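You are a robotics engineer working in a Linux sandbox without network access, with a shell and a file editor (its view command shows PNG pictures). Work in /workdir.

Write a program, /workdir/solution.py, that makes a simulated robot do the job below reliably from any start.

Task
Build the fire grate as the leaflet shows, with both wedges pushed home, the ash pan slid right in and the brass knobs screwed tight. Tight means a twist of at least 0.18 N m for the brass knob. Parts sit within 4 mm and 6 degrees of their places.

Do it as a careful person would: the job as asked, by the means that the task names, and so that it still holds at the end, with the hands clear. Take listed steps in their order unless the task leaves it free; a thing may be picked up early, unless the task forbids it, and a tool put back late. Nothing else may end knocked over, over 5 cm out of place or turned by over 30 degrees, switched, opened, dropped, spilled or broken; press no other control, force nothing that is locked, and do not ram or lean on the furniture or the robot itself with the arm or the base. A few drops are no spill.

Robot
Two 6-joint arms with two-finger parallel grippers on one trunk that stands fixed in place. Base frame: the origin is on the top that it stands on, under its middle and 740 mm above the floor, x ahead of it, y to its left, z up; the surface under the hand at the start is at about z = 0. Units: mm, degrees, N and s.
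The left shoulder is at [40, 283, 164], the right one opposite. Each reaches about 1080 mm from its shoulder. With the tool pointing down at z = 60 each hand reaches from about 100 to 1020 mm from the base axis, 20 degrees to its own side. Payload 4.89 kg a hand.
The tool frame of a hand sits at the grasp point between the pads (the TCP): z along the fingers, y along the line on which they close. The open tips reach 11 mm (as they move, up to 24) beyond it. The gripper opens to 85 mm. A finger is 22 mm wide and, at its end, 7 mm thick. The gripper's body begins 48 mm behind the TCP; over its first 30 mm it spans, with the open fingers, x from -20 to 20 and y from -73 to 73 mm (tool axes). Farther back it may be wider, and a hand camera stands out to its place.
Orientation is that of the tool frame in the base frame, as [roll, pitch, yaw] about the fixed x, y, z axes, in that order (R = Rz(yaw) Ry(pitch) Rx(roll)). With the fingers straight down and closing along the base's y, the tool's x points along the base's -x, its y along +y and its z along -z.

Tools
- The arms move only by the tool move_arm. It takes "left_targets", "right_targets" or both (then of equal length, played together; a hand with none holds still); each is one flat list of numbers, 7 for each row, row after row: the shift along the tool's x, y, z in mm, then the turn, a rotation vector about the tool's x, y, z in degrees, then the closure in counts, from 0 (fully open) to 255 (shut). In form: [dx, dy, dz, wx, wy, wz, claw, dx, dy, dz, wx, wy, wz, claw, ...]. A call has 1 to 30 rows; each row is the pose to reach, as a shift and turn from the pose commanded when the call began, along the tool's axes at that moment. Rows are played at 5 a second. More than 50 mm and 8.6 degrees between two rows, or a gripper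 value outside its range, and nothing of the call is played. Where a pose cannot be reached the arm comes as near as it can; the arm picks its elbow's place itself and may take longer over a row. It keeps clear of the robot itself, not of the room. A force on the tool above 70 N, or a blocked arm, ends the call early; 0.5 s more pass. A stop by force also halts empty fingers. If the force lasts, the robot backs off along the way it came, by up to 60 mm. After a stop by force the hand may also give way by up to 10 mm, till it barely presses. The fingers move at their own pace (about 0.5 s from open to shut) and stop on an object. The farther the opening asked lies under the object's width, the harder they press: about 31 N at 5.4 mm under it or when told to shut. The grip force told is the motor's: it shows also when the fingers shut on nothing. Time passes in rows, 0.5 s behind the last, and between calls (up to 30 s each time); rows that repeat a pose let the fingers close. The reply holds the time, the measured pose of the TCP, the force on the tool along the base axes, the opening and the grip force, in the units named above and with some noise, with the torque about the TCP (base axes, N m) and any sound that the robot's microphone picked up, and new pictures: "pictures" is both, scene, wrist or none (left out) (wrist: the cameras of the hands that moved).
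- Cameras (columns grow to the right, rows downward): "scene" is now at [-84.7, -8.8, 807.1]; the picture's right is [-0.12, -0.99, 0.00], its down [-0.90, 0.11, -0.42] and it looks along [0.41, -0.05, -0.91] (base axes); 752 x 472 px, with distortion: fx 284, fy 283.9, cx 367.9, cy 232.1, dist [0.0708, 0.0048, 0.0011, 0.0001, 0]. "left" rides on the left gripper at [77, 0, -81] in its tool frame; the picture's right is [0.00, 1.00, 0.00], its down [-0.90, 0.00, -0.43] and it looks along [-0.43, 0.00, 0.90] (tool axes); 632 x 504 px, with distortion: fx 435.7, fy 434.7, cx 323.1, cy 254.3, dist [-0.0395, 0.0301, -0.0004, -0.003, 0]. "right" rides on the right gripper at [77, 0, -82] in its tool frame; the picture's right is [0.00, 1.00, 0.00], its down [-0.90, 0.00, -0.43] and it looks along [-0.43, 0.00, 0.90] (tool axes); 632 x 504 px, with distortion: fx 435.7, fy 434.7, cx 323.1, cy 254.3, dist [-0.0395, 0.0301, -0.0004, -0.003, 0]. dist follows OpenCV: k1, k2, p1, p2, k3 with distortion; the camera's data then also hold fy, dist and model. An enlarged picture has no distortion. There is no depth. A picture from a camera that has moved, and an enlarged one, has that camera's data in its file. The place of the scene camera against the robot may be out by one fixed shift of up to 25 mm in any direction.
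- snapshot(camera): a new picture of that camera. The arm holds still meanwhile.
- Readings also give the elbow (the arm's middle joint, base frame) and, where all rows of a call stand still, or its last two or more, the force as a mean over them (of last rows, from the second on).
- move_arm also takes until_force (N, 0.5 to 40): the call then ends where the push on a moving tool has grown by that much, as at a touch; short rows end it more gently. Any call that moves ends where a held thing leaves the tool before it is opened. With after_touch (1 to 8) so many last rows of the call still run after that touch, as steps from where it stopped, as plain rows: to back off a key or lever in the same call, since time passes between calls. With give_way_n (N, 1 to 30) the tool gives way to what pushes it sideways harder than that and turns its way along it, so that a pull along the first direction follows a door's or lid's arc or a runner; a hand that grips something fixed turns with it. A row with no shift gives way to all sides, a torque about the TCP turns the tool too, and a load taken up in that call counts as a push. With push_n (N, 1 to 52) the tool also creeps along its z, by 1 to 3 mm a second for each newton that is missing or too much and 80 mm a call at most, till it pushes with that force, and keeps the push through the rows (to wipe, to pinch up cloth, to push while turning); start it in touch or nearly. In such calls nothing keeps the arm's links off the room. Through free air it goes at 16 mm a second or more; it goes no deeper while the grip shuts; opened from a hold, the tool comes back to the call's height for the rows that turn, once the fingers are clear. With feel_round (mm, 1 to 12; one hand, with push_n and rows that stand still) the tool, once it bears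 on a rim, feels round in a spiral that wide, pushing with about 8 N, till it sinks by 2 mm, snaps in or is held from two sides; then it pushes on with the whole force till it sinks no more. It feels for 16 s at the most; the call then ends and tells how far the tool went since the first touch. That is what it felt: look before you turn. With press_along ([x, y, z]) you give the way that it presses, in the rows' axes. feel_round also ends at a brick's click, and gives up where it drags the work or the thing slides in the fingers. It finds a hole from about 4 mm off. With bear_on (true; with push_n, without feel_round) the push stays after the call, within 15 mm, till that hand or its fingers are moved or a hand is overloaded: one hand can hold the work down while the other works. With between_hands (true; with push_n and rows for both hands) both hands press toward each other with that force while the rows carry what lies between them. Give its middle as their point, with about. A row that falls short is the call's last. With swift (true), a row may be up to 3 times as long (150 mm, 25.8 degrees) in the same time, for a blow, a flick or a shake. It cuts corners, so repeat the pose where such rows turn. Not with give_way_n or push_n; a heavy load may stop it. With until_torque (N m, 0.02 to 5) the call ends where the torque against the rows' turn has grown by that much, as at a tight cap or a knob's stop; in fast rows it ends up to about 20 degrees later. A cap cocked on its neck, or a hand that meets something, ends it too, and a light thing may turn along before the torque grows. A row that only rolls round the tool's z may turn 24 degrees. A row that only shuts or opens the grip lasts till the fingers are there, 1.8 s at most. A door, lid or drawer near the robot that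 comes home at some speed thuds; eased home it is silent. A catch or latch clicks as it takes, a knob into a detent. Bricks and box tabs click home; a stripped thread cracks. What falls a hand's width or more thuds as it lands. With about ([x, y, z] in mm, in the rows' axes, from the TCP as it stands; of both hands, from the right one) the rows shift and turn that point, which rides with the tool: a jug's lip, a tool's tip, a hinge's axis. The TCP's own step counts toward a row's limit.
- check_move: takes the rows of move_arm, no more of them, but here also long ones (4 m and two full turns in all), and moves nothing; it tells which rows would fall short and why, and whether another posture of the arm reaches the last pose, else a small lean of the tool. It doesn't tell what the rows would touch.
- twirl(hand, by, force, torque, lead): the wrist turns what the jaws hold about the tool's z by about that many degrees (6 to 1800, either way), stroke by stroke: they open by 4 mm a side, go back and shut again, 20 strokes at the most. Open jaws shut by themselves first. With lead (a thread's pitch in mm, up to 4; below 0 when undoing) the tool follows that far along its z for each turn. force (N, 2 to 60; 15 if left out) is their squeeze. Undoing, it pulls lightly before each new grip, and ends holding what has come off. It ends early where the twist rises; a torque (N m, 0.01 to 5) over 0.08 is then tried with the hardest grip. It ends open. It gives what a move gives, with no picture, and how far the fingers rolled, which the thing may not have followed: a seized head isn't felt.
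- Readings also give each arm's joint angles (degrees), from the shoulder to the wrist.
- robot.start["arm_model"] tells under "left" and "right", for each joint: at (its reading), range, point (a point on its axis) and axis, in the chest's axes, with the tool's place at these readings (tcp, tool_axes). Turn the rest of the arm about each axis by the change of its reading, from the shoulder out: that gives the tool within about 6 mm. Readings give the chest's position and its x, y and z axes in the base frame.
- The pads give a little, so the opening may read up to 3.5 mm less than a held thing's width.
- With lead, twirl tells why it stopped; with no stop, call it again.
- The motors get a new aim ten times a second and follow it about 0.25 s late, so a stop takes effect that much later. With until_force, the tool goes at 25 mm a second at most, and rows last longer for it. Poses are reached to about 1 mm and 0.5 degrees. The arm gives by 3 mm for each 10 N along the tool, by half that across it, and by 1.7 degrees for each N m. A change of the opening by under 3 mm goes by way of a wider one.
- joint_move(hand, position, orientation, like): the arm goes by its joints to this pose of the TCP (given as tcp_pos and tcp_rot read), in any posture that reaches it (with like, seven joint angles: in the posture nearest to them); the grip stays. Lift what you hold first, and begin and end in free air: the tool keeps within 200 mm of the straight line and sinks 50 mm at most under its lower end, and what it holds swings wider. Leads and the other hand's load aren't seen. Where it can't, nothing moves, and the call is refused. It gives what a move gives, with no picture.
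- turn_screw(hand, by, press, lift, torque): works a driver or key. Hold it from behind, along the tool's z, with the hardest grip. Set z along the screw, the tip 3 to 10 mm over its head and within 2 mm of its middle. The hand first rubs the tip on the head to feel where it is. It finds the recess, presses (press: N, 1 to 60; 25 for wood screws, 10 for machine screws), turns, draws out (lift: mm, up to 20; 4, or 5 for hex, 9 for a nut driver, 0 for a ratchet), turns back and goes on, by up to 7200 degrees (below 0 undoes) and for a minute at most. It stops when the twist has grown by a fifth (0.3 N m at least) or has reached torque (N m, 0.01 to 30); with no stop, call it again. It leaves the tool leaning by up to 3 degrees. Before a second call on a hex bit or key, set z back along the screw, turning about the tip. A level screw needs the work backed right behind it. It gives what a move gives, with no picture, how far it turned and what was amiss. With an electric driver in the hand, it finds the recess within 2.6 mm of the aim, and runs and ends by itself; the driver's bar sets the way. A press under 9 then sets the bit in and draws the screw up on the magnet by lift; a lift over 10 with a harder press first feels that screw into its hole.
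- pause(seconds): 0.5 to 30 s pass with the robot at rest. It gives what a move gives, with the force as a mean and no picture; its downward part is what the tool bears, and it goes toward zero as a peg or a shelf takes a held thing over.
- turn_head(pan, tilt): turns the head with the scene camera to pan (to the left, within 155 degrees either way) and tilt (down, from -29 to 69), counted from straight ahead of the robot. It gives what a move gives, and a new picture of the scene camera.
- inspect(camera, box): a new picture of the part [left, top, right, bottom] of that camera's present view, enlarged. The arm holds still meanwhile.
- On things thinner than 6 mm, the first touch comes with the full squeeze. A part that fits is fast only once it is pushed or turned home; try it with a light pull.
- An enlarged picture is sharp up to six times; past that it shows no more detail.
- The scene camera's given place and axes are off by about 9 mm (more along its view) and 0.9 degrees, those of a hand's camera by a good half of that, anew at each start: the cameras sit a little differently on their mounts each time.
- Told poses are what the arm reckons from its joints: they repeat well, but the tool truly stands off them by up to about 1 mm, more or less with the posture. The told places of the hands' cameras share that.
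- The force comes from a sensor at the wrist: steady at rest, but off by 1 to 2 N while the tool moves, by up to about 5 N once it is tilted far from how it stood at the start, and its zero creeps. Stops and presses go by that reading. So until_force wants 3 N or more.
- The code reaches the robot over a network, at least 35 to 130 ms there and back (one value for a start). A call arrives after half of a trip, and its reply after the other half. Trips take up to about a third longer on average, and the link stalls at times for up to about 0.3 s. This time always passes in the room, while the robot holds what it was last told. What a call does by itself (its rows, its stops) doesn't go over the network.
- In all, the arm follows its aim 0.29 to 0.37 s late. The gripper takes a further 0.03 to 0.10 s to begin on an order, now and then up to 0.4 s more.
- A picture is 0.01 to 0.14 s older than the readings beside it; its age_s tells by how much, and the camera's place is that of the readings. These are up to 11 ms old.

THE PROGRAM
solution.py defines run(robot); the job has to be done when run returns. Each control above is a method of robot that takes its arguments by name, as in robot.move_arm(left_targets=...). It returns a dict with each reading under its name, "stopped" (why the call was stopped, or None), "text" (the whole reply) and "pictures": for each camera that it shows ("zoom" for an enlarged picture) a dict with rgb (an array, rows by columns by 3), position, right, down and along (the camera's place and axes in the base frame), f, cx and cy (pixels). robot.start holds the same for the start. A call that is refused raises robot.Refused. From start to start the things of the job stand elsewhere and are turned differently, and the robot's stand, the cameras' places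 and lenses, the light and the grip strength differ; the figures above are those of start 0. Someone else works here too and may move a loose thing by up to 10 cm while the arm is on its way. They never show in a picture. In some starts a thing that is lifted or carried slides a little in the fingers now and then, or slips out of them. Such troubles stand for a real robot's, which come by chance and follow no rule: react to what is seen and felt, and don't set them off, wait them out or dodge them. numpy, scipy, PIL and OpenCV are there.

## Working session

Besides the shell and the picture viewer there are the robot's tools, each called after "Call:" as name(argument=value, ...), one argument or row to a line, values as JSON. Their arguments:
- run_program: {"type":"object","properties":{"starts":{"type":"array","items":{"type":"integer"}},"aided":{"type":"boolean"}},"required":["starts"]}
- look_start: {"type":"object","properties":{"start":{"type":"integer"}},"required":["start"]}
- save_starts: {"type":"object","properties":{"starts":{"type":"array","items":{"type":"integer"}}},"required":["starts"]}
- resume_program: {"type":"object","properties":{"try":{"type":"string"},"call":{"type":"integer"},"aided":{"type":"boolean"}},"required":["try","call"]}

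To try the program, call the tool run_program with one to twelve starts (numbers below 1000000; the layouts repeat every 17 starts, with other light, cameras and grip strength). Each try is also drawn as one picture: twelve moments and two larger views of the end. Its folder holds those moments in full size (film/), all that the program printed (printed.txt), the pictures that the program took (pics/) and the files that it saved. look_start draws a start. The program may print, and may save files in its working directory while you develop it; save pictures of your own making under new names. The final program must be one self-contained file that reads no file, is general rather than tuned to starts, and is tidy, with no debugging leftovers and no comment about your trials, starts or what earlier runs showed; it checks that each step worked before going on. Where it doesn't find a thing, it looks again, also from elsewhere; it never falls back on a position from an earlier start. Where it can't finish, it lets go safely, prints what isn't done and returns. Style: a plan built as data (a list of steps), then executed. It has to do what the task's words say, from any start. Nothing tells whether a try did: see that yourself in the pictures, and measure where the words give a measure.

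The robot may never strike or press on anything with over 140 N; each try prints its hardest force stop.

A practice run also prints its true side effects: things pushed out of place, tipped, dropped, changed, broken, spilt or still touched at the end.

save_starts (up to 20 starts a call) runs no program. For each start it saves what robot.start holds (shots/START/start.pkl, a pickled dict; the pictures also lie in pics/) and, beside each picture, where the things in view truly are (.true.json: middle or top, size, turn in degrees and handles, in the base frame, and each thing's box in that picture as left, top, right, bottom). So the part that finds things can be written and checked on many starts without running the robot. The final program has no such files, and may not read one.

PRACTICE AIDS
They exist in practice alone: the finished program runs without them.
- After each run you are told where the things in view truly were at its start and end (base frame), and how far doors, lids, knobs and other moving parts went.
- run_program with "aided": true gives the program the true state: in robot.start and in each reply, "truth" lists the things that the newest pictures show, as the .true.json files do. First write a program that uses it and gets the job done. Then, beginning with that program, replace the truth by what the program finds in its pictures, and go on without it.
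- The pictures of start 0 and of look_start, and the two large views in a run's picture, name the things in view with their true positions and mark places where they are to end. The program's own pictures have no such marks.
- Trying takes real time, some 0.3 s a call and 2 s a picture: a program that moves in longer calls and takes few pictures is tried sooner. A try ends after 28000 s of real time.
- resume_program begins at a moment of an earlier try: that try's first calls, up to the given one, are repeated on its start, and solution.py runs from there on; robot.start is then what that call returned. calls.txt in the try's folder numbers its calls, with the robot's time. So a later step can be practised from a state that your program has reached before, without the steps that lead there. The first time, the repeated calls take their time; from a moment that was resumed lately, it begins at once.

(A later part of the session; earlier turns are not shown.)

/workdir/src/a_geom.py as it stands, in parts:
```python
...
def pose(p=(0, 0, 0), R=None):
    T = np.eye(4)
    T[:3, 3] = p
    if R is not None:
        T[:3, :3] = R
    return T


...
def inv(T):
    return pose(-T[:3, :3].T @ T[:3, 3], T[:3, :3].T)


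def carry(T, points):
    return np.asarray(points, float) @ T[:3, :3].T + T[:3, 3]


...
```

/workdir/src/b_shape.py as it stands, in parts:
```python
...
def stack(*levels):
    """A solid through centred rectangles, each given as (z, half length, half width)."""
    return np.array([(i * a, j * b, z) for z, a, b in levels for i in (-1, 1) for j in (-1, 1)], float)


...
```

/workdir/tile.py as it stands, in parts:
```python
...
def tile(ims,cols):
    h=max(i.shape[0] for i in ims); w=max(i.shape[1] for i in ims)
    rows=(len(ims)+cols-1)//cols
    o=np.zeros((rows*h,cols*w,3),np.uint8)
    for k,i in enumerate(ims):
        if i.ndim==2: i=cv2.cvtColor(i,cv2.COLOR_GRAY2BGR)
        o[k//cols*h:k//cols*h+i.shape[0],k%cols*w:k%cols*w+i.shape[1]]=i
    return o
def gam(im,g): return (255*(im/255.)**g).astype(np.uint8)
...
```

```bash
cd /workdir && cat dims.py && cat src/x_explore_base.py && cat src/x3.py
```

```text
def frame(d):
    side=moved(eye(d['sr'],d['sh'],4,0,d['sz']),122,d['sy'])
    side+=[box(d['rx0'],d['rx1'],d['sy']+7,d['back'],0,d['rz']),box(d['tx0'],d['tx1'],d['sy']+10,d['py0'],d['tz0'],d['tz1']),
           box(d['px0'],d['px1'],d['py0'],d['back'],d['rz'],d['tz1'])]
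    lx,ly,hy=d['lx'],d['ly'],d['hy']
    side+=moved([stack((d['tz1'],lx,ly),(d['hz0'],lx,ly)),stack((d['hz1'],lx,ly),(d['lz'],lx,ly),(d['lt'],d['ltx'],d['lty'])),
                 box(-lx,lx,hy,ly,d['hz0'],d['hz1']),box(-lx,lx,-ly,-hy,d['hz0'],d['hz1'])],122)
    x0,x1,w,g=d['gx0'],d['gx1'],d['gw'],d['gg']
    cheek=np.array([(x,y,z) for x in (x0,x1) for y,z in ((g,d['gz1']),(w,d['gz1']),(w,d['gt']),(d['gc'],d['gt']),(g,d['gcz']))])
    side+=moved(both_sides([cheek],1)+[box(x0,x1,-w,w,d['gz0'],d['gz1']),plate([(d['ex'],d['gz1']),(x1,d['gz1']),(x1,d['et']),(d['ec'],d['et']),(d['ex'],d['ez'])],g)],y=d['gy'])
    s=both_sides(side)+[box(-d['rx0'],d['rx0'],d['cy0'],d['cy1'],d['cz0'],d['cz1'])]
    a,b=d['ta'],d['tb']
    tooth=plate([(-a,d['bz1']),(a,d['bz1']),(a,d['tm']),(-a,d['tm']),(b,d['tt']),(-b,d['tt'])],d['bw'])
    bearer=[box(-d['tx0'],d['tx0'],-d['bw'],d['bw'],d['bz0'],d['bz1'])]+[tooth+((i-3.5)*d['pitch'],0,0) for i in range(8)]
    return s+moved(bearer,y=d['by0'])+moved(bearer,y=d['by1'])
FR=dict(sr=13.3,sh=6.3,sz=56,sy=-97,rx0=109,rx1=135,back=100,rz=6,tx0=117,tx1=127,py0=86,tz0=34,tz1=48,px0=115,px1=129,lx=6,ly=7,hy=3.3,hz0=65.8,hz1=77.5,lz=81,lt=87,ltx=3,lty=3.5,
 gx0=94,gx1=113.5,gw=6.8,gg=2.3,gz0=35,gz1=41,gt=85,gc=4.6,gcz=76,ex=106,et=80,ec=110,ez=72,gy=93,cy0=72,cy1=79,cz0=0.5,cz1=10,ta=8.8,tb=6.2,tm=50.8,tt=55.5,bz0=34,bz1=48,bw=5,pitch=31,by0=-45,by1=45)
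def bar(d):
    o=[(d['o%dx'%i],d['o%dz'%i]) for i in range(4)]; n=[(d['i%dx'%i],d['i%dz'%i]) for i in range(4)]
    h=d['h']
    return [plate([o[0],n[0],(-o[0][0],o[0][1]),(-n[0][0],n[0][1])],h)]+both_sides([plate([o[i],o[i+1],n[i],n[i+1]],h) for i in range(3)]+[plate([(27.5,0),(36.7,0),(39.2,2),(39.2,o[0][1]),(27.5,o[0][1])],h)])
BA=dict(h=6,o0x=54.5,o0z=4,o1x=64.9,o1z=8,o2x=72.6,o2z=18,o3x=78.7,o3z=36.5,i0x=52.8,i0z=14.3,i1x=59.3,i1z=15.8,i2x=64.2,i2z=21.5,i3x=69.2,i3z=39.3)
def keeper(d):
    return [box(-d['a'],d['a'],-d['w'],d['w'],0,d['t'])]+both_sides([box(d['b'],d['l'],-d['w'],d['w'],0,d['t'])]+both_sides([box(d['a'],d['b'],d['h'],d['w'],0,d['t'])],1))
KE=dict(a=115.2,b=128.8,l=142,w=11.5,h=7.8,t=8)
def plain(d): return both_sides(moved(eye(d['r'],d['h'],4,0,d['t']),122))+[box(-111,111,-d['w'],d['w'],d['z0'],d['z1'])]
PL=dict(r=13,h=6.7,t=12,w=6,z0=0.5,z1=11.5)
def twisted(d): return both_sides(moved(eye(d['r'],d['h'],12,0,d['t']),122))+[np.array([(x,i*y,6+j*z) for x in(-113,113) for y,z in((d['w'],d['c']),(d['e'],d['v'])) for i in(-1,1) for j in(-1,1)])]
TW=dict(r=11,h=3.7,t=12,w=5,c=3.8,e=3.8,v=5)
def wedge(d): return [box(-7,7,-d['w'],d['w'],0,d['t']),plate([(7,0),(7,d['h0']),(d['x1'],d['h1']),(d['x2'],d['h2']),(d['x2'],1.5),(d['x1'],0)],d['b'])]
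WE=dict(w=7,t=18,h0=12.4,x1=46.7,h1=7,x2=48.7,h2=4.6,b=2.6)
def post(d): return [stack((0,4,4),(4,6,6),(d['c0'],6,6)),lathe((d['c0'],d['r0']),(d['cm'],d['r']),(d['c1'],d['r1'])),stack((d['c1'],d['h'],d['h']),(d['s'],d['h'],d['h']),(d['t'],d['th'],d['th'])),lathe((d['t'],d['sr']),(d['e']-1,d['sr']),(d['e'],d['sr']-.8),sides=16)]
PO=dict(c0=55,cm=59,c1=63,r0=10,r=11.5,r1=10,h=6,s=104,t=108,th=4,sr=3,e=129)
def back(d):
    o=[(103,0),(105,d['b']),(105,d['z0']),(101,d['z1']),(93,d['z2']),(75,d['z3']),(55,d['z4']),(35,d['z5']),(12,d['z6'])]
    return [plate(o+[(-x,z) for x,z in o],d['h'])]
BK=dict(b=4,z0=57,z1=65,z2=72,z3=80,z4=86,z5=90,z6=92,h=1.8)
def rrect(a,y0,y1,r):
    out=[]
    for cx,cy,a0 in ((a-r,y1-r,0),(r-a,y1-r,90),(r-a,y0+r,180),(a-r,y0+r,270)):
        out+=[(cx+r*math.cos(math.radians(a0+t)),cy+r*math.sin(math.radians(a0+t))) for t in (0,30,60,90)]
    return out
def pan(d):
    o=rrect(d['a'],-d['b'],d['b'],d['r']); n=rrect(d['a']-1.5,1.5-d['b'],d['b']-1.5,d['r']-1.5)
    s=[np.array([(*p,z) for p in (o[i-1],o[i],n[i-1],n[i]) for z in (0,d['t'])]) for i in range(16)]
    return s+[np.array([(*p,z) for p in n for z in(0,2)]),box(-d['w'],d['w'],d['ky'],-d['b'],d['z0'],d['z1']),lathe((d['k0'],d['kr']),(d['kt']-2,d['kr']),(d['kt'],d['kr']-2.5))+(0,d['ky'],0)]
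PA=dict(a=106,b=60,r=8,t=25,w=5,ky=-95,z0=10,z1=17,k0=1,kr=11,kt=27)
def knob(d): return [lathe((0,d['fr']),(d['fz'],d['fr']),(d['fz']+2,d['fr']-2)),lathe(*[(d['c']-d['r']*math.cos(a),d['r']*math.sin(a)) for a in np.radians(np.arange(25,180,15))],sides=16)]
KN=dict(fr=9,fz=5,c=20.5,r=14)

class Ex:
    def __init__(s,robot):
        s.r=robot; s.rep=dict(robot.start)
        s.k={h:Kinematics(h,(60,420*(1 if h=='left' else -1),164)) for h in HANDS}
        s.claw={h:0 for h in HANDS}
        a=math.radians(25.4)
        s.mount=pose((77,0,-81),np.c_[[0,1,0],[-math.cos(a),0,-math.sin(a)],[-math.sin(a),0,math.cos(a)]])
        s.log=[]
    def tcp(s,h):
        return pose(s.rep[h+'_tcp_pos'],Rotation.from_euler('xyz',s.rep[h+'_tcp_rot'],degrees=True).as_matrix())
    def play(s,h,poses,**kw):
        for i in range(0,len(poses),30):
            T0=inv(s.tcp(h)); rows=[]
            for T in poses[i:i+30]: rows+= [float(v) for v in untwist(T0@T)]+[s.claw[h]]
            r=s.r.move_arm(**{h+'_targets':rows},**kw); s.rep.update(r)
            if r['stopped']: print('STOP',r['stopped']); return r
        return r
    def go(s,h,T,lift=0):
        k=s.k[h]; a=k.polar(s.tcp(h)); b=k.polar(T)
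        n=1
        while True:
            ps=[k.from_polar(a+(b-a)*t+np.array([0,0,lift*math.sin(math.pi*t),0,0,0])) for t in np.linspace(0,1,n+1)]
            g=np.array([gap(p,q) for p,q in zip(ps,ps[1:])])
            if g[:,0].max()<44 and g[:,1].max()<6.5: break
            n+=1
        ps=ps[1:]+[T,T]
        for i in range(0,len(ps),20): r=s.play(h,ps[i:i+20])
        e=gap(s.tcp(h),T)
        if e[0]>1.5: print('off',e,r['text'][:300])
        return r
    def view(s,h,target,az,el,dist,flip=None):
        al=-np.array([math.cos(math.radians(az))*math.cos(math.radians(el)),math.sin(math.radians(az))*math.cos(math.radians(el)),math.sin(math.radians(el))])
        right=np.array([math.sin(math.radians(az)),-math.cos(math.radians(az)),0])
        if flip: right=-right
        C=pose(np.array(target)-dist*al,np.c_[right,np.cross(al,right),al])
        return C@inv(s.mount)
    def shot(s,h,box=None,tag=''):
        r=s.r.snapshot(camera=h) if box is None else s.r.inspect(camera=h,box=[int(b) for b in box])
        p=list(r['pictures'].values())[0]
        s.log.append(dict(cam=h,tag=tag,zoom=box is not None,tcp=s.tcp(h) if h!='scene' else None,pic=p))
        return r
    def zoom(s,h,k,tag='',c=(323,254)):
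        return s.shot(h,[c[0]-316/k,c[1]-252/k,c[0]+316/k,c[1]+252/k],tag)
    def save(s):
        import pickle; pickle.dump(s.log,open('log.pkl','wb'))
    def line(s,h,T,step=30,hold=1,**kw):
        A=s.tcp(h); v=untwist(inv(A)@T); d,a=gap(A,T); n=int(max(d/step,a/7))+1
        return s.play(h,[A@twist(v*t) for t in np.linspace(0,1,n+1)[1:]]+[T]*hold,**kw)
    def rel(s,h,v,n=1,hold=0,**kw):
        rows=[]
        for t in list(np.linspace(0,1,n+1)[1:])+[1]*hold: rows+=[float(a*t) for a in list(v)+[0]*(6-len(v))]+[s.claw[h]]
        r=s.r.move_arm(**{h+'_targets':rows},**kw); s.rep.update(r); return r
    def grip(s,h,w):
        s.claw[h]=int(round(np.clip(255*(1-w/85),0,255))); return s.rel(h,[0],1,1)
    def st(s,h,tag='',F=None):
        r=s.rep; p=r[h+'_tcp_pos'] if F is None else carry(inv(F),r[h+'_tcp_pos']).round(1).tolist()
        extra=[l for l in r['text'].split('\n') if not l.startswith(('left_','right_','time','chest','head','left joints','right joints','stops so'))]
        print(tag,'t',r['time'],p,r[h+'_tcp_rot'],'F',r[h+'_contact_force'],'M',r[h+'_wrist_torque'],'w',r[h+'_opening'],r[h+'_finger_force'],[x[:75] for x in extra] or '')
    def at(s,h,p,k,tag=''):
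        if h=='scene':
            q=s.rep['pictures']['scene'] if 'scene' in s.rep.get('pictures',{}) else s.r.start['pictures']['scene']
            C=pose(q['position'],np.c_[q['right'],q['down'],q['along']]); f,c,sz=q['f'],(q['cx'],q['cy']),(376,236)
        else: C=s.tcp(h)@s.mount; f,c,sz=435,(323,254),(316,252)
        l=carry(inv(C),p); u=np.clip(l[:2]/l[2]*f+c,np.array(sz)/k,np.array(sz)*(2-1/k))
        return s.shot(h,[u[0]-sz[0]/k,u[1]-sz[1]/k,u[0]+sz[0]/k,u[1]+sz[1]/k],tag)
    def fine(s,h,T,tol=0.35):
        errs=[]
        for k in range(5):
            v=untwist(inv(s.tcp(h))@T); errs.append(v.round(1).tolist())
            if np.hypot(*v[:2])<tol and abs(v[2])<.6 and abs(v[5])<.2: break
            rows=list(v+[0,0,-4,0,0,0])+[s.claw[h]]+list(v)+[s.claw[h]]
            s.rep.update(s.r.move_arm(**{h+'_targets':[float(a) for a in rows]}))
        print('  fine',errs)
    def pick(s,h,B,G,w,up=130,tag=''):
        s.grip(h,w); T=B@G
        s.go(h,shift(z=up)@T); s.line(h,shift(z=25)@T); s.line(h,T,until_force=6); s.grip(h,0); s.st(h,tag+' grip',B)
        s.line(h,shift(z=up)@T,hold=2); s.st(h,tag+' up',B)
    def over(s,h,T,up,gapz):
        s.go(h,shift(z=up)@T); s.line(h,shift(z=gapz)@T); s.fine(h,shift(z=gapz)@T)

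def run(robot):
    e=Ex(robot); e.claw['left']=195
    e.rep.update(robot.snapshot(camera='scene')); robot.start['pictures']=e.rep['pictures']; e.rep.update(robot.pause(seconds=.5))
    F=flat(372.03,31.66,-89.3); Lh,Rh='left','right'
    for b,slot,ox in (((307,399.5,1),-93,-22),((313,433.5,2),0,0)):
        G=shift(ox,0,28)@DOWN; P=F@flat(slot,0,90,43)
        e.pick(Lh,flat(*b),G,22,110,'bar'); e.over(Lh,P@G,70,12)
        e.rel(Lh,[0,0,16],8,until_force=5); e.st(Lh,'in',F); e.grip(Lh,20); e.rel(Lh,[0,0,-100],3)
    e.go(Lh,e.view(Lh,(370,30,70),100,32,420))
    G=shift(0,0,25.2)@DOWN; e.pick(Rh,flat(306.5,-273.4,-88),G,34,130,'keeper'); P=F@shift(z=58)
    e.over(Rh,P@G,70,32); e.shot(Rh); e.at(Lh,P[:3,3],2); e.at('scene',P[:3,3],4)
    e.rel(Rh,[0,0,38],15,until_force=8); e.st(Rh,'keeper in',F); e.grip(Rh,32); e.rel(Rh,[0,0,-80],3)
    for w,side in (((357.95,-165.2,-44.07),1),((396,-295.2,93.24),-1)):
        G=shift(-2,0,27)@turn(Z,180)@DOWN
        P=F@flat(side*145,0,90+90*side,66)
        e.pick(Rh,flat(*w),G,26,130,'wedge'); e.shot(Rh)
        e.over(Rh,P@shift(-36,0,1.5)@G,60,0); e.shot(Rh); e.at(Lh,P[:3,3],5)
        r=e.rel(Rh,[20,0,0],6,until_force=5); e.st(Rh,'wedge enter',F)
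        if not r['stopped']:
            e.rel(Rh,[3,0,1.3],1); e.rel(Rh,[22,0,0],11,until_force=5); e.st(Rh,'wedge touch',F)
            for k in range(6): e.rel(Rh,[1,0,0],1,2); e.st(Rh,'wedge push',F)
        e.grip(Rh,26); e.st(Rh,'open',F); e.rel(Rh,[0,0,-80],3); e.shot(Rh)
    G=shift(0,0,88)@DOWN; e.rel(Rh,[0,0,-50],2)
    e.pick(Rh,flat(515.2,-261,-90,8),G,20,130,'back'); P=F@shift(0,93,40)
    e.over(Rh,P@G,90,46); e.shot(Rh); e.at(Lh,P[:3,3]+(0,0,60),2); e.at('scene',P[:3,3]+(0,0,60),4)
    e.rel(Rh,[0,0,52],20,until_force=8); e.st(Rh,'back in',F); e.grip(Rh,20); e.rel(Rh,[0,0,-100],3)
    e.go(Rh,e.view(Rh,(-50,0,120),-25,15,520)); e.grip(Rh,85); e.shot(Rh,None,'mast')
    e.go(Rh,e.view(Rh,(-50,0,330),-50,0,520)); e.shot(Rh,None,'mast')
    e.go(Rh,flat(450,-300,0,300)@DOWN)
    e.at('scene',F[:3,3],4)
    e.save()
```

```bash
cd /workdir && cat fitdims.py && cat tile.py && cat meas.py && ls shots/0 shots/0/pics && cat shots/0/pics/*scene*.true.json | head -80
```

```text
from meas import *
from tile import tile,gam
for f in ('src/b_shape.py','dims.py','src/c_view.py'): exec(open(f).read())
objs={'frame':(frame,FR,[(371.9,31.7,-89.25,0)]),'bar':(bar,BA,[(190,132,82,0),(316,274,22,0),(302,353,10,0)]),'keeper':(keeper,KE,[(307,-273,-88,0)]),'plain':(plain,PL,[(254,-273,-90,0)]),
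'twisted':(twisted,TW,[(132,-179,-65,0)]),'wedge':(wedge,WE,[(396,-294,93,0),(358,-164.5,-44,0)]),'post':(post,PO,[(445,-306,-90,4),(445,-364,-90,4)]),'back':(back,BK,[(515,-260,-90,8)]),
'pan':(pan,PA,[(534,372,34,0)]),'knob':(knob,KN,[(437.7,-146,0,0)])}
objs={k:[f,d,[np.array(p,float) for p in ps]] for k,(f,d,ps) in objs.items()}
VS=[View(v['cam'],v['pic'],v['C']) for v in L]
keys=[tuple(np.round(v['tcp'][:3,3]/5)) for v in L]; uk=sorted(set(keys)); gi=[uk.index(k) for k in keys]
mount={h:np.array(corr[h],float) for h in HANDS}; per=np.zeros((len(uk),6))
def camT(i,m=None,p=None): v=L[i]; return v['T']@twist(per[gi[i]] if p is None else p)@M0@twist(mount[v['cam']] if m is None else m)
from scipy.spatial import cKDTree
for it,mm in enumerate((2.5,2,1.5,1.2,1,.8,.8)):
    idx={}; n=0
    for h in HANDS: idx[h]=n; n+=6
    idx['per']=n; n+=6*len(uk)
    SH={};DP={}
    for k,(f,d,ps) in objs.items():
        idx[k]=n; n+=len(d)+3*len(ps); sh=SH[k]=Shape(f(d),2.0)
        # barycentric lookup
        I=[];P=[];o=0
        for s in sh.solids:
            hull=ConvexHull(s)
            for a,b in {tuple(sorted(e)) for t in hull.simplices for e in itertools.combinations(t,2)}:
                c=max(1,round(np.linalg.norm(s[a]-s[b])/2.0))
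                for j in range(c): t=(j+.5)/c; I.append((o+a,o+b,t)); P.append(s[a]*(1-t)+s[b]*t)
            o+=len(s)
        I=np.array(I); dv=np.stack([(np.vstack(f({**d,q:d[q]+.01}))-sh.corners)/.01 for q in d],2)
        DP[k]=(cKDTree(P),dv[I[:,0].astype(int)]*(1-I[:,2,None,None])+dv[I[:,1].astype(int)]*I[:,2,None,None])
    H=np.zeros((n,n));g=np.zeros(n); allr=[]
    for i,V in enumerate(VS):
        V.T=camT(i); Ci=inv(V.T)
        inst=[(k,j,flat(*p)) for k in objs for j,p in enumerate(objs[k][2])]
        for k,j,T in inst:
            p,uv,nr,ol=V.edges(SH[k],Ci@T,[(SH[k2],Ci@T2,0.5) for k2,j2,T2 in inst if (k2,j2)!=(k,j)])
            if len(p)<5: continue
            sc=V.focal[0]/np.median(carry(Ci@T,p)[:,2])
            if sc<1.2: continue
            off,w=V.nearest_edges(uv,nr,max(2,int(round(mm*sc))))
            w=w/(1+(off/(0.3*mm*sc+.3))**2)**2*np.where(ol,1,.4)/(1+(.25*sc)**2)
            fn=lambda C,T,p:np.sum((V.pixels(carry(inv(C)@T,p))-uv)*nr,1)
            cols=[];J=[];e=np.eye(6)*.01;h=V.camera;d=objs[k][1]
            for a in range(6):
                cols+=[idx[h]+a,idx['per']+6*gi[i]+a]; J+=[fn(camT(i,m=mount[h]+e[a]),T,p),fn(camT(i,p=per[gi[i]]+e[a]),T,p)]
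            for a in range(3): cols.append(idx[k]+len(d)+3*j+a); J.append(fn(V.T,flat(*(objs[k][2][j]+e[a,:4])),p))
            if L[i]['zoom']:
                dp=DP[k][1][DP[k][0].query(p)[1]]
                for a in range(len(d)): cols.append(idx[k]+a); J.append(fn(V.T,T,p+.01*dp[:,:,a]))
            else: w=w*.3
            J=np.array(J).T*100; H[np.ix_(cols,cols)]+=J.T@(J*w[:,None]); g[cols]+=J.T@(w*off); allr.append(off[w>.05]/sc)
    pr=np.tile([10,10,10,2000,2000,2000],len(uk)); s=slice(idx['per'],idx['per']+len(pr))
    H[s,s]+=np.diag(pr); g[s]-=pr*per.ravel(); x=np.linalg.solve(H+np.eye(n)*2,g)
    for h in HANDS: mount[h]+=x[idx[h]:idx[h]+6]
    per+=x[s].reshape(-1,6)
    for k,(f,d,ps) in objs.items():
        for a,q in enumerate(d): d[q]+=x[idx[k]+a]
        for j,p in enumerate(ps): p[:3]+=x[idx[k]+len(d)+3*j:][:3]
    print(it,np.median(np.abs(np.concatenate(allr))))
np.set_printoptions(precision=2)
print(mount,per.std(0))
for k,(f,d,ps) in objs.items(): print(k,{q:round(float(v),1) for q,v in d.items()},ps)
ims={}
for nme,v in ZV.items():
    i=[a is v for a in L].index(True); V=VS[i]; V.T=camT(i); Ci=inv(V.T); im=gam(v['pic']['rgb'][...,::-1],.6).copy()
    for k,(f,d,ps) in objs.items():
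        for p in ps:
            _,uv,_,ol=V.edges(SH[k],Ci@flat(*p))
            for q,o in zip(uv,ol): cv2.circle(im,tuple(int(round(a*16)) for a in q),14,(0,0,255) if o else (0,255,0),-1,cv2.LINE_AA,4)
    ims[nme]=im
cv2.imwrite('v/a.png',tile([ims[k] for k in (30,57,60,69,100,107,118,155,163)],3))
import cv2,numpy as np,sys
def tile(ims,cols):
    h=max(i.shape[0] for i in ims); w=max(i.shape[1] for i in ims)
    rows=(len(ims)+cols-1)//cols
    o=np.zeros((rows*h,cols*w,3),np.uint8)
    for k,i in enumerate(ims):
        if i.ndim==2: i=cv2.cvtColor(i,cv2.COLOR_GRAY2BGR)
        o[k//cols*h:k//cols*h+i.shape[0],k%cols*w:k%cols*w+i.shape[1]]=i
    return o
def gam(im,g): return (255*(im/255.)**g).astype(np.uint8)
if __name__=='__main__':
    out,cols,scale,g=sys.argv[1],int(sys.argv[2]),float(sys.argv[3]),float(sys.argv[4])
    ims=[]
    for f in sys.argv[5:]:
        im=gam(cv2.resize(cv2.imread(f),None,fx=scale,fy=scale,interpolation=cv2.INTER_AREA if scale<1 else cv2.INTER_CUBIC),g)
        cv2.putText(im,f.split('/')[-1][:-4],(4,16),0,0.5,(0,255,255),1)
        ims.append(im)
    cv2.imwrite(out,tile(ims,cols))
import pickle,sys,itertools,glob
exec(open('src/a_geom.py').read())
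np.set_printoptions(suppress=True,precision=1,linewidth=170)
L=pickle.load(open('runs/003_start12/log.pkl','rb'))
names=[int(f.split('/')[-1][:3]) for f in sorted(glob.glob('runs/003_start12/pics/*zoom.png'))]
M0=twist([77,0,-81,-20,-20,88.38])
corr={'left':[-4.77,0.62,-1.87,0.18,0.13,0.67],'right':[-6.62,-0.07,3.92,0.29,-0.03,0.08]}
ZV=dict(zip(names,[l for l in L if l['zoom']]))
for v in L:
    p=v['pic']; R=np.c_[p['right'],p['down'],p['along']]; u,_,w=np.linalg.svd(R); R=u@w
    v['T']=pose(v['tcp'][:3,3],R@M0[:3,:3].T); v['C']=v['T']@M0@twist(corr[v['cam']])
def ray(n,u,w):
    v=ZV[n];p=v['pic']; return v['C'][:3,3],unit(v['C'][:3,:3]@[(u-p['cx'])/p['f'],(w-p['cy'])/p['f'],1])
def tri(*o):
    A=np.zeros((3,3));b=np.zeros(3)
    for n,u,w in o:
        c,d=ray(n,u,w); P=np.eye(3)-np.outer(d,d); A+=P; b+=P@c
    return np.linalg.solve(A,b)
def on(F,n,ax,val,*pts,o=(0,0),s=1):
    out=[]
    for u,w in pts:
        c,d=ray(n,(u-o[0])/s,(w-o[1])/s); c=carry(inv(F),c); d=F[:3,:3].T@d
        out.append(c+d*(val-c[ax])/d[ax])
    return np.array(out).round(1).tolist()
if __name__=='__main__':
    a=tri((5,99,112),(8,753-632,105),(12,1761-1264,50),(17,194,939-504),(25,1340-1264,672-504))
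    b=tri((5,547,106),(8,1158-632,100),(12,1721-1264,417),(17,156,561-504),(25,1840-1264,668-504))
    c=tri((42,361,773-504),(30,374,339),(35,995-632,343))
    print(a,b,c,np.linalg.norm(a-b),heading(a-b))
    F=flat(c[0],c[1],heading(a-b))@shift(-122); print(F[:3,3],carry(inv(F),[a,b,c]))
    print('lug',on(F,30,0,128,(356,225),(392,225),(356,282),(392,282),(336,146),(409,144),(339,299),(411,299)))
    print('rail',on(F,30,0,127,(200,84),(200,145)), on(F,42,2,48,(100,745-504),(100,797-504)),on(F,42,2,6,(300,707-504),(300,820-504)))
    print('lugtop',on(F,42,2,c[2],(341,757-504),(381,789-504)),on(F,42,2,c[2]-7,(321,739-504),(398,803-504)))
    o=(1264,1008)
    print('slot top',on(F,64,2,87,(1584,1254),(1692,1254),(1692,1266),(1692,1320),(1692,1331),o=o),on(F,64,2,80,(1584,1282),(1604,1282),(1628,1305),(1692,1278),(1692,1302),o=o))
    print('rear post',on(F,64,2,48,(1503,1253),(1578,1321),o=o),on(F,64,2,6,(1487,1311),(1601,1187),(1700,1220),o=o))
    print('teeth',on(F,64,2,54,(1574,1017),(1637,1066),(1733,1015),(1796,1063),o=o),on(F,64,2,50,(1562,1040),(1650,1040),(1717,1040),(1808,1040),o=o))
    print('slot front',on(F,57,1,86,(325,1134),(425,1133),(325,1157),(326,1349),(433,1346),(246,1191),(321,1190),o=(0,1008)))
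    print('slot side',on(F,52,0,111,(1562,850),(1574,850),(1586,803),(1610,803),(1624,850),(1635,850),(1598,825),o=(1264,504)),on(F,52,0,129,(1561,617),(1633,617),(1700,565),(1700,620),o=(1264,504)))
    print('bearer',on(F,86,1,-46,(300,514),(300,560),(250,562),(250,573),(260,590),(310,590),(319,573),(127,562),(135,515),o=(0,378),s=.75))
    print('sock',on(F,74,2,a[2],(691,205),(795,205),(717,181),(768,231),o=(474,0),s=.75))
shots/0:
pics
start.pkl

shots/0/pics:
000_left.json
000_left.png
000_left.true.json
000_right.json
000_right.png
000_right.true.json
000_scene.json
000_scene.png
000_scene.true.json
{"time_s": 0.0, "things": [{"name": "grate frame", "centre": [371.0, 14.0, 44.0], "size": [271.0, 211.0, 87.0], "yaw": 89.0, "tilt": 0, "foot_top_z": [0.0, 87.0], "box": [288, 167, 380, 238]}, {"name": "grate bar", "centre": [270.0, 440.0, 20.0], "size": [159.0, 12.0, 41.0], "yaw": -8.0, "tilt": 0, "foot_top_z": [0.0, 41.0], "box": [183, 217, 196, 254]}, {"name": "grate bar", "centre": [49.0, 177.0, 20.0], "size": [159.0, 12.0, 41.0], "yaw": -97.0, "tilt": 0, "foot_top_z": [0.0, 41.0], "box": [245, 309, 309, 318]}, {"name": "grate bar", "centre": [418.0, 313.0, 20.0], "size": [159.0, 12.0, 41.0], "yaw": 84.0, "tilt": 0, "foot_top_z": [0.0, 41.0], "box": [207, 191, 262, 202]}, {"name": "grate bar", "centre": [233.0, 321.0, 20.0], "size": [159.0, 12.0, 41.0], "yaw": 7.0, "tilt": 0, "foot_top_z": [0.0, 41.0], "box": [223, 225, 234, 279]}, {"name": "grate bar", "centre": [252.0, 275.0, 20.0], "size": [159.0, 12.0, 41.0], "yaw": 5.0, "tilt": 0, "foot_top_z": [0.0, 41.0], "box": [241, 218, 251, 270]}, {"name": "grate bar", "centre": [294.0, 207.0, 20.0], "size": [159.0, 12.0, 41.0], "yaw": 2.0, "tilt": 0, "foot_top_z": [0.0, 41.0], "box": [266, 204, 275, 253]}, {"name": "grate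 bar", "centre": [285.0, 172.0, 20.0], "size": [159.0, 12.0, 41.0], "yaw": 0.0, "tilt": 0, "foot_top_z": [0.0, 41.0], "box": [278, 206, 287, 256]}, {"name": "flat keeper", "centre": [318.0, -391.0, 4.0], "size": [284.0, 23.0, 8.0], "yaw": 99.0, "tilt": 0, "foot_top_z": [0.0, 8.0], "box": [419, 197, 507, 223]}, {"name": "bright wedge", "centre": [486.0, -166.0, 9.0], "size": [56.0, 14.0, 18.0], "yaw": -20.0, "tilt": 0, "foot_top_z": [0.0, 18.0], "box": [383, 163, 390, 179]}, {"name": "front post", "centre": [445.0, -356.0, 69.0], "size": [23.0, 23.0, 129.0], "yaw": -90.0, "tilt": 0, "foot_top_z": [4.0, 133.0], "box": [443, 151, 456, 176]}, {"name": "bright wedge", "centre": [389.0, -322.0, 9.0], "size": [56.0, 14.0, 18.0], "yaw": -78.0, "tilt": 0, "foot_top_z": [0.0, 18.0], "box": [429, 187, 447, 196]}, {"name": "front post", "centre": [445.0, -414.0, 69.0], "size": [23.0, 23.0, 129.0], "yaw": -90.0, "tilt": 0, "foot_top_z": [4.0, 133.0], "box": [460, 150, 476, 174]}, {"name": "plain rail", "centre": [173.0, -18.0, 6.0], "size": [270.0, 26.0, 12.0], "yaw": -91.0, "tilt": 0, "foot_top_z": [0.0, 12.0], "box": [303, 255, 396, 271]}, {"name": "twisted rail", "centre": [132.0, -250.0, 6.0], "size": [266.0, 22.0, 12.0], "yaw": 14.0, "tilt": 0, "foot_top_z": [0.0, 12.0], "box": [410, 229, 455, 315]}, {"name": "arched fireback", "centre": [515.0, -310.0, 54.0], "size": [210.0, 6.0, 92.0], "yaw": -90.0, "tilt": 0, "foot_top_z": [8.0, 100.0], "box": [397, 141, 463, 164]}]}
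```

View /workdir/start0/pics/000_scene.png

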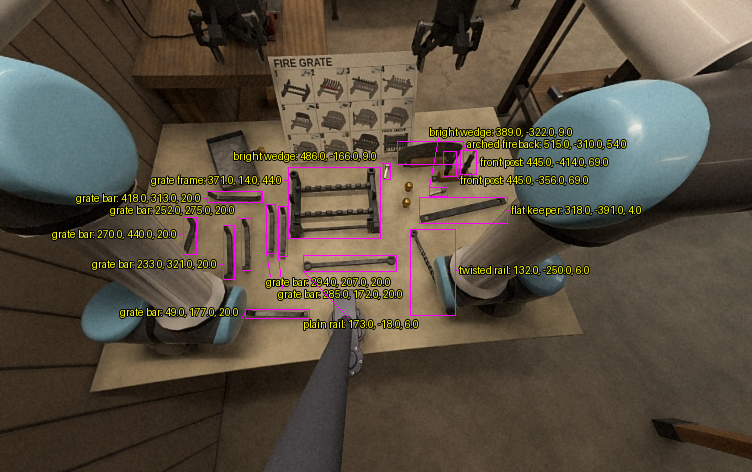

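```bash
cd /workdir && cat > t.py <<'EOF'
import pickle,json,glob
exec(open('src/a_geom.py').read())
from tile import tile,gam
ims=[]
for s in range(17):
    st=pickle.load(open(f'shots/{s}/start.pkl','rb')); p=st['pictures']['scene']
    C=pose(p['position'],np.c_[p['right'],p['down'],p['along']])
    xs=np.arange(850,-200,-3.0); ys=np.arange(760,-760,-3.0)
    P=np.stack(np.broadcast_arrays(xs[:,None],ys[None,:],0.0),-1)
    l=carry(inv(C),P.reshape(-1,3))
    K=np.array([[p['f'],0,p['cx']],[0,p['fy'],p['cy']],[0,0,1]])
    uv=cv2.projectPoints(l,np.zeros(3),np.zeros(3),K,np.array(p['dist']))[0].reshape(len(xs),len(ys),2).astype(np.float32)
    im=gam(cv2.remap(np.ascontiguousarray(p['rgb'][...,::-1]),uv[...,0],uv[...,1],cv2.INTER_CUBIC),.7).copy()
    cv2.putText(im,str(s),(5,20),0,.7,(0,255,255),2); ims.append(im)
cv2.imwrite('v/a.png',tile(ims[:16],4)); print(st.keys(), st['text'][:1500])
EOF
python3 t.py
```

```text
dict_keys(['stopped', 'text', 'time', 'left_tcp_pos', 'left_tcp_rot', 'left_contact_force', 'left_wrist_torque', 'left_opening', 'left_finger_force', 'left_joint angles', 'left_elbow', 'right_tcp_pos', 'right_tcp_rot', 'right_contact_force', 'right_wrist_torque', 'right_opening', 'right_finger_force', 'right_joint angles', 'right_elbow', 'chest position', 'chest axes', 'head pan, tilt', 'pictures', 'arm_model']) time: 0.0
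left_tcp_pos: [490.0, 273.1, 351.5]
left_tcp_rot: [180.0, 0.0, 180.0]
left_contact_force: [0.0, 0.0, 0.0]
left_wrist_torque: [0.0, 0.0, 0.0]
left_opening: 85.1
left_finger_force: 0.1
left_joint angles: [1.7, -7.8, 0.0, 96.6, 88.8, 90.0, 1.6]
left_elbow: [2.1, 415.3, 584.9]
right_tcp_pos: [587.0, -235.4, 317.2]
right_tcp_rot: [180.0, 0.0, 180.0]
right_contact_force: [0.0, 0.0, 0.0]
right_wrist_torque: [0.0, 0.0, 0.0]
right_opening: 85.1
right_finger_force: 0.1
right_joint angles: [5.4, 6.9, 0.0, 87.0, 93.9, 90.0, 5.4]
right_elbow: [110.0, -408.0, 585.9]
chest position: [-0.1, 0.1, 163.9]
chest axes: [[1.0, 0.0, 0.0], [0.0, 1.0, 0.0], [0.0, 0.0, 1.0]]
head pan, tilt: [1.3, 65.2]
```

View /workdir/v/a.png

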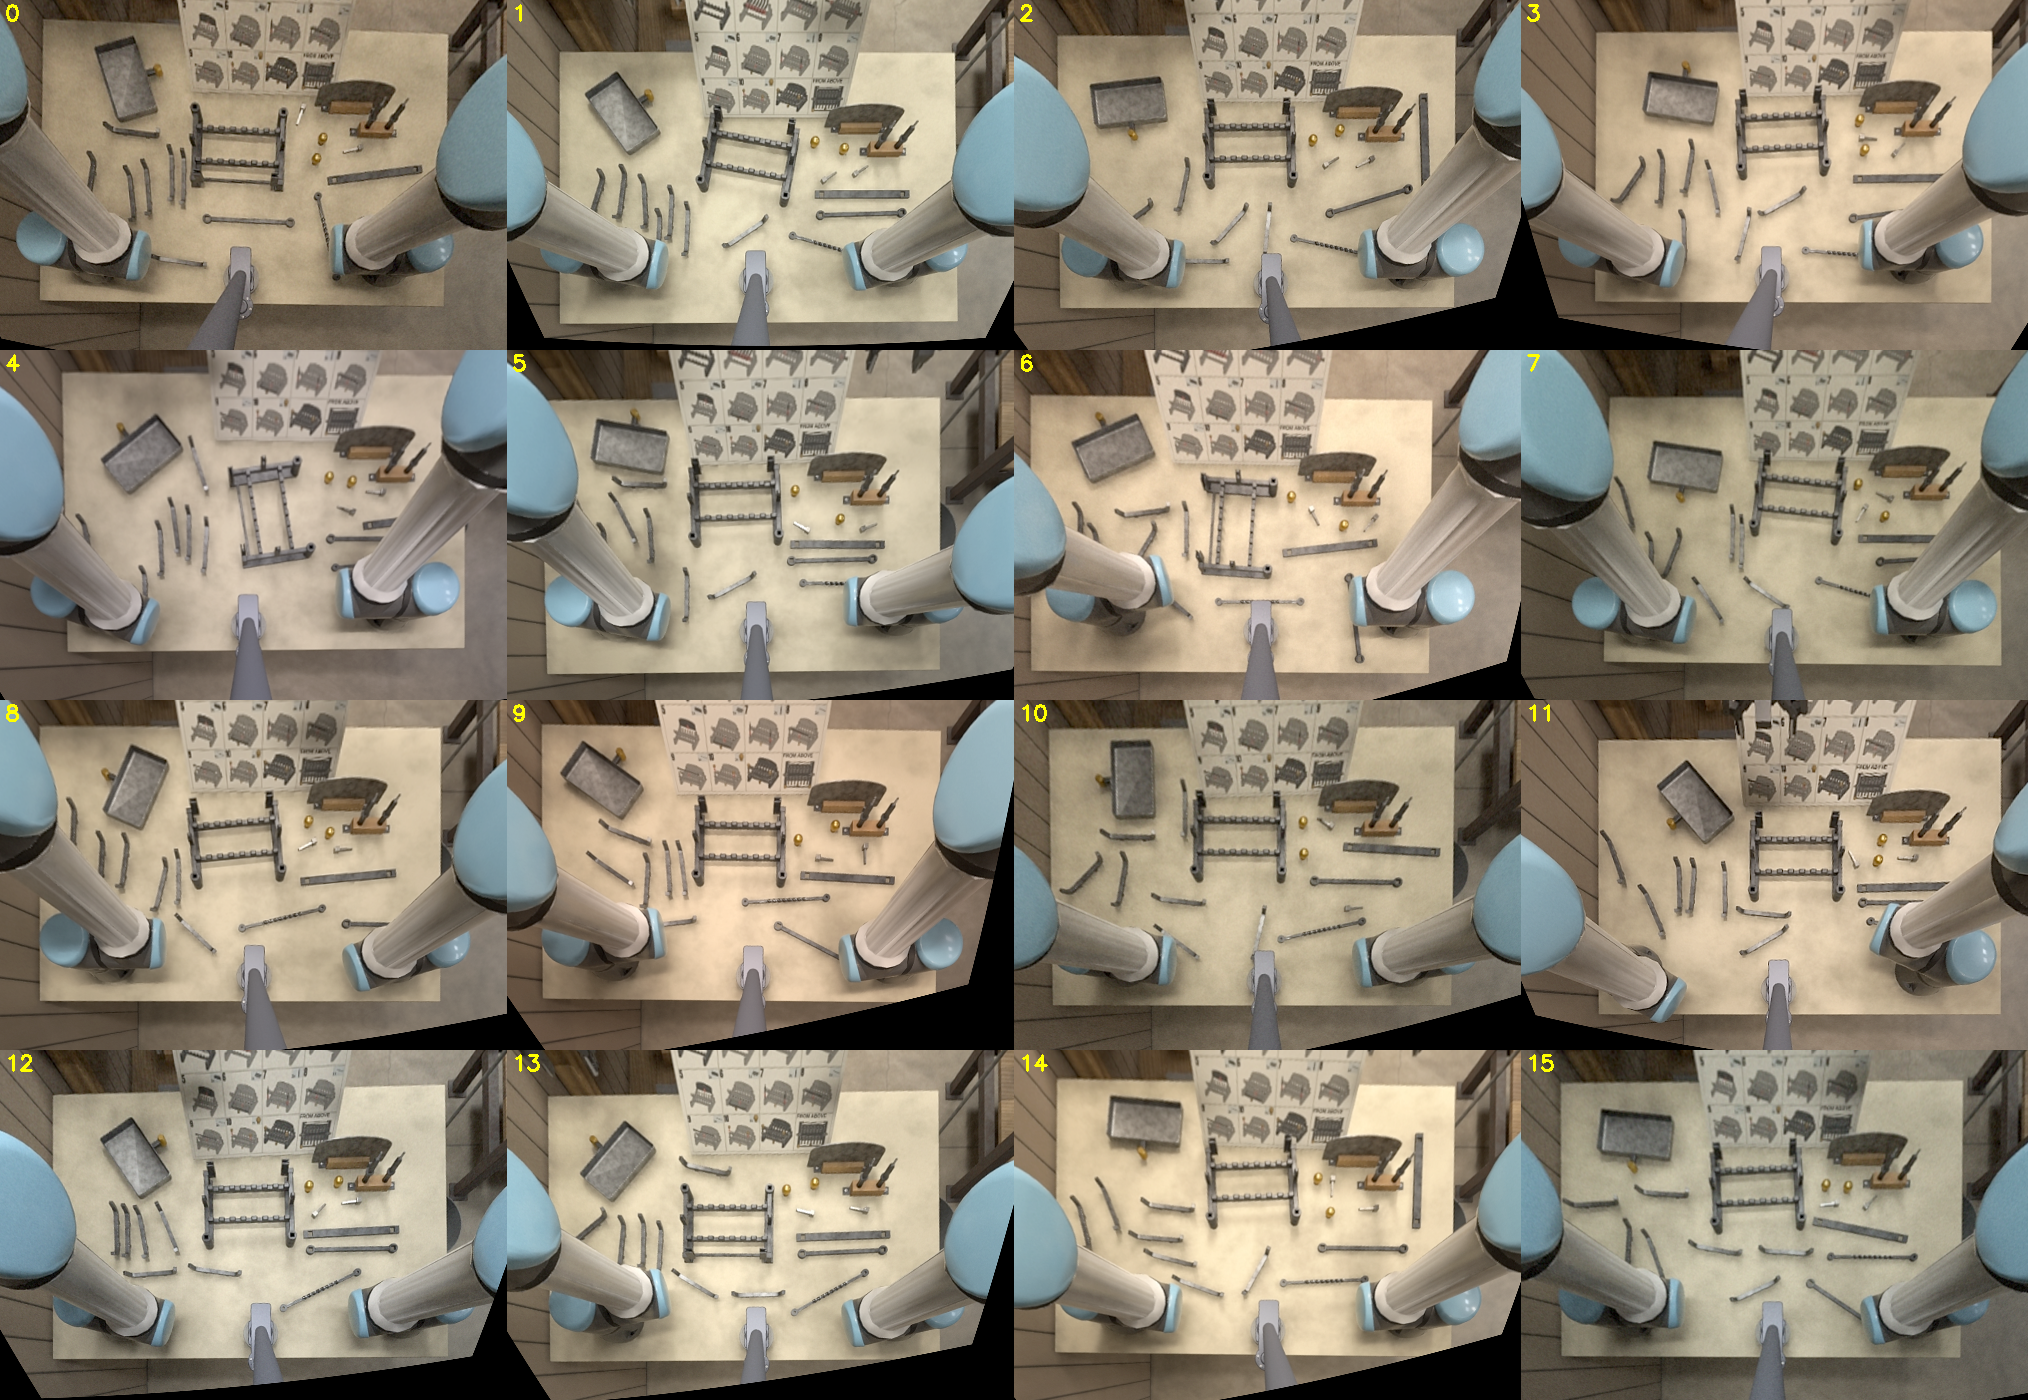

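```bash
cd /workdir && python3 fitdims.py 2>&1 | tail -14 && tail -5 runs/005_start12/calls.txt | cut -c1-200 && grep -n "" runs/005_start12/calls.txt | head -3 | cut -c1-200
```

```text
4 0.16310161310706256
5 0.14725730519508978
6 0.14606568629399727
{'left': array([-2.57,  0.33, -4.04,  0.01, -0.  ,  0.57]), 'right': array([-6.85, -0.85,  3.39,  0.16, -0.  ,  0.17])} [0.24 0.27 0.34 0.02 0.01 0.02]
frame {'sr': 13.3, 'sh': 6.1, 'sz': 55.6, 'sy': -96.9, 'rx0': 108.9, 'rx1': 135.5, 'back': 99.8, 'rz': 7.4, 'tx0': 116.6, 'tx1': 127.5, 'py0': 86.3, 'tz0': 34.2, 'tz1': 48.0, 'px0': 114.6, 'px1': 129.9, 'lx': 5.8, 'ly': 6.8, 'hy': 3.4, 'hz0': 65.2, 'hz1': 77.2, 'lz': 81.1, 'lt': 86.9, 'ltx': 2.9, 'lty': 3.5, 'gx0': 94.3, 'gx1': 113.8, 'gw': 6.8, 'gg': 2.0, 'gz0': 34.5, 'gz1': 40.4, 'gt': 84.6, 'gc': 5.1, 'gcz': 75.5, 'ex': 105.4, 'et': 82.0, 'ec': 109.9, 'ez': 71.7, 'gy': 93.1, 'cy0': 72.2, 'cy1': 79.8, 'cz0': 0.8, 'cz1': 8.0, 'ta': 8.9, 'tb': 6.1, 'tm': 51.9, 'tt': 56.0, 'bz0': 34.8, 'bz1': 47.8, 'bw': 4.8, 'pitch': 31.0, 'by0': -45.0, 'by1': 45.1} [array([372.03,  31.66, -89.3 ,   0.  ])]
bar {'h': 5.9, 'o0x': 54.6, 'o0z': 5.1, 'o1x': 65.7, 'o1z': 8.9, 'o2x': 73.1, 'o2z': 18.7, 'o3x': 79.3, 'o3z': 37.3, 'i0x': 52.8, 'i0z': 14.5, 'i1x': 60.0, 'i1z': 16.7, 'i2x': 64.7, 'i2z': 22.8, 'i3x': 70.4, 'i3z': 39.9} [array([189.74, 131.44,  81.44,   0.  ]), array([315.83, 273.48,  22.08,   0.  ]), array([302.31, 352.34,  10.04,   0.  ])]
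keeper {'a': 114.6, 'b': 128.8, 'l': 141.3, 'w': 11.3, 'h': 7.9, 't': 8.0} [array([ 306.49, -273.43,  -88.  ,    0.  ])]
plain {'r': 13.0, 'h': 6.8, 't': 12.0, 'w': 5.7, 'z0': -0.4, 'z1': 10.8} [array([ 253.69, -273.68,  -89.85,    0.  ])]
twisted {'r': 10.9, 'h': 3.7, 't': 13.6, 'w': 3.8, 'c': 3.9, 'e': 3.7, 'v': 4.7} [array([ 131.91, -179.8 ,  -64.72,    0.  ])]
wedge {'w': 6.5, 't': 17.6, 'h0': 12.4, 'x1': 48.3, 'h1': 6.6, 'x2': 49.1, 'h2': 4.2, 'b': 2.5} [array([ 396.01, -295.21,   93.24,    0.  ]), array([ 357.95, -165.2 ,  -44.07,    0.  ])]
post {'c0': 53.4, 'cm': 58.0, 'c1': 61.8, 'r0': 8.9, 'r': 11.2, 'r1': 11.5, 'h': 5.8, 's': 104.2, 't': 107.7, 'th': 4.4, 'sr': 2.9, 'e': 128.9} [array([ 445.07, -306.92,  -89.43,    4.  ]), array([ 445.05, -365.13,  -88.9 ,    4.  ])]
back {'b': 3.9, 'z0': 60.6, 'z1': 68.6, 'z2': 74.8, 'z3': 82.2, 'z4': 87.1, 'z5': 90.0, 'z6': 91.6, 'h': 1.2} [array([ 515.23, -260.99,  -89.99,    8.  ])]
pan {'a': 106.1, 'b': 59.8, 'r': 7.9, 't': 23.5, 'w': 5.5, 'ky': -95.9, 'z0': 10.2, 'z1': 18.5, 'k0': 0.7, 'kr': 10.7, 'kt': 26.6} [array([534.49, 372.11,  33.61,   0.  ])]
knob {'fr': 8.9, 'fz': 5.2, 'c': 20.4, 'r': 14.0} [array([ 437.78, -146.17,   -0.13,    0.  ])]
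219 364.4 s move_arm
220 364.5 s snapshot
221 369.3 s move_arm
222 371.7 s move_arm
223 371.8 s inspect
1:1 4.0 s move_arm
2:2 8.5 s move_arm
3:3 9.7 s move_arm
```

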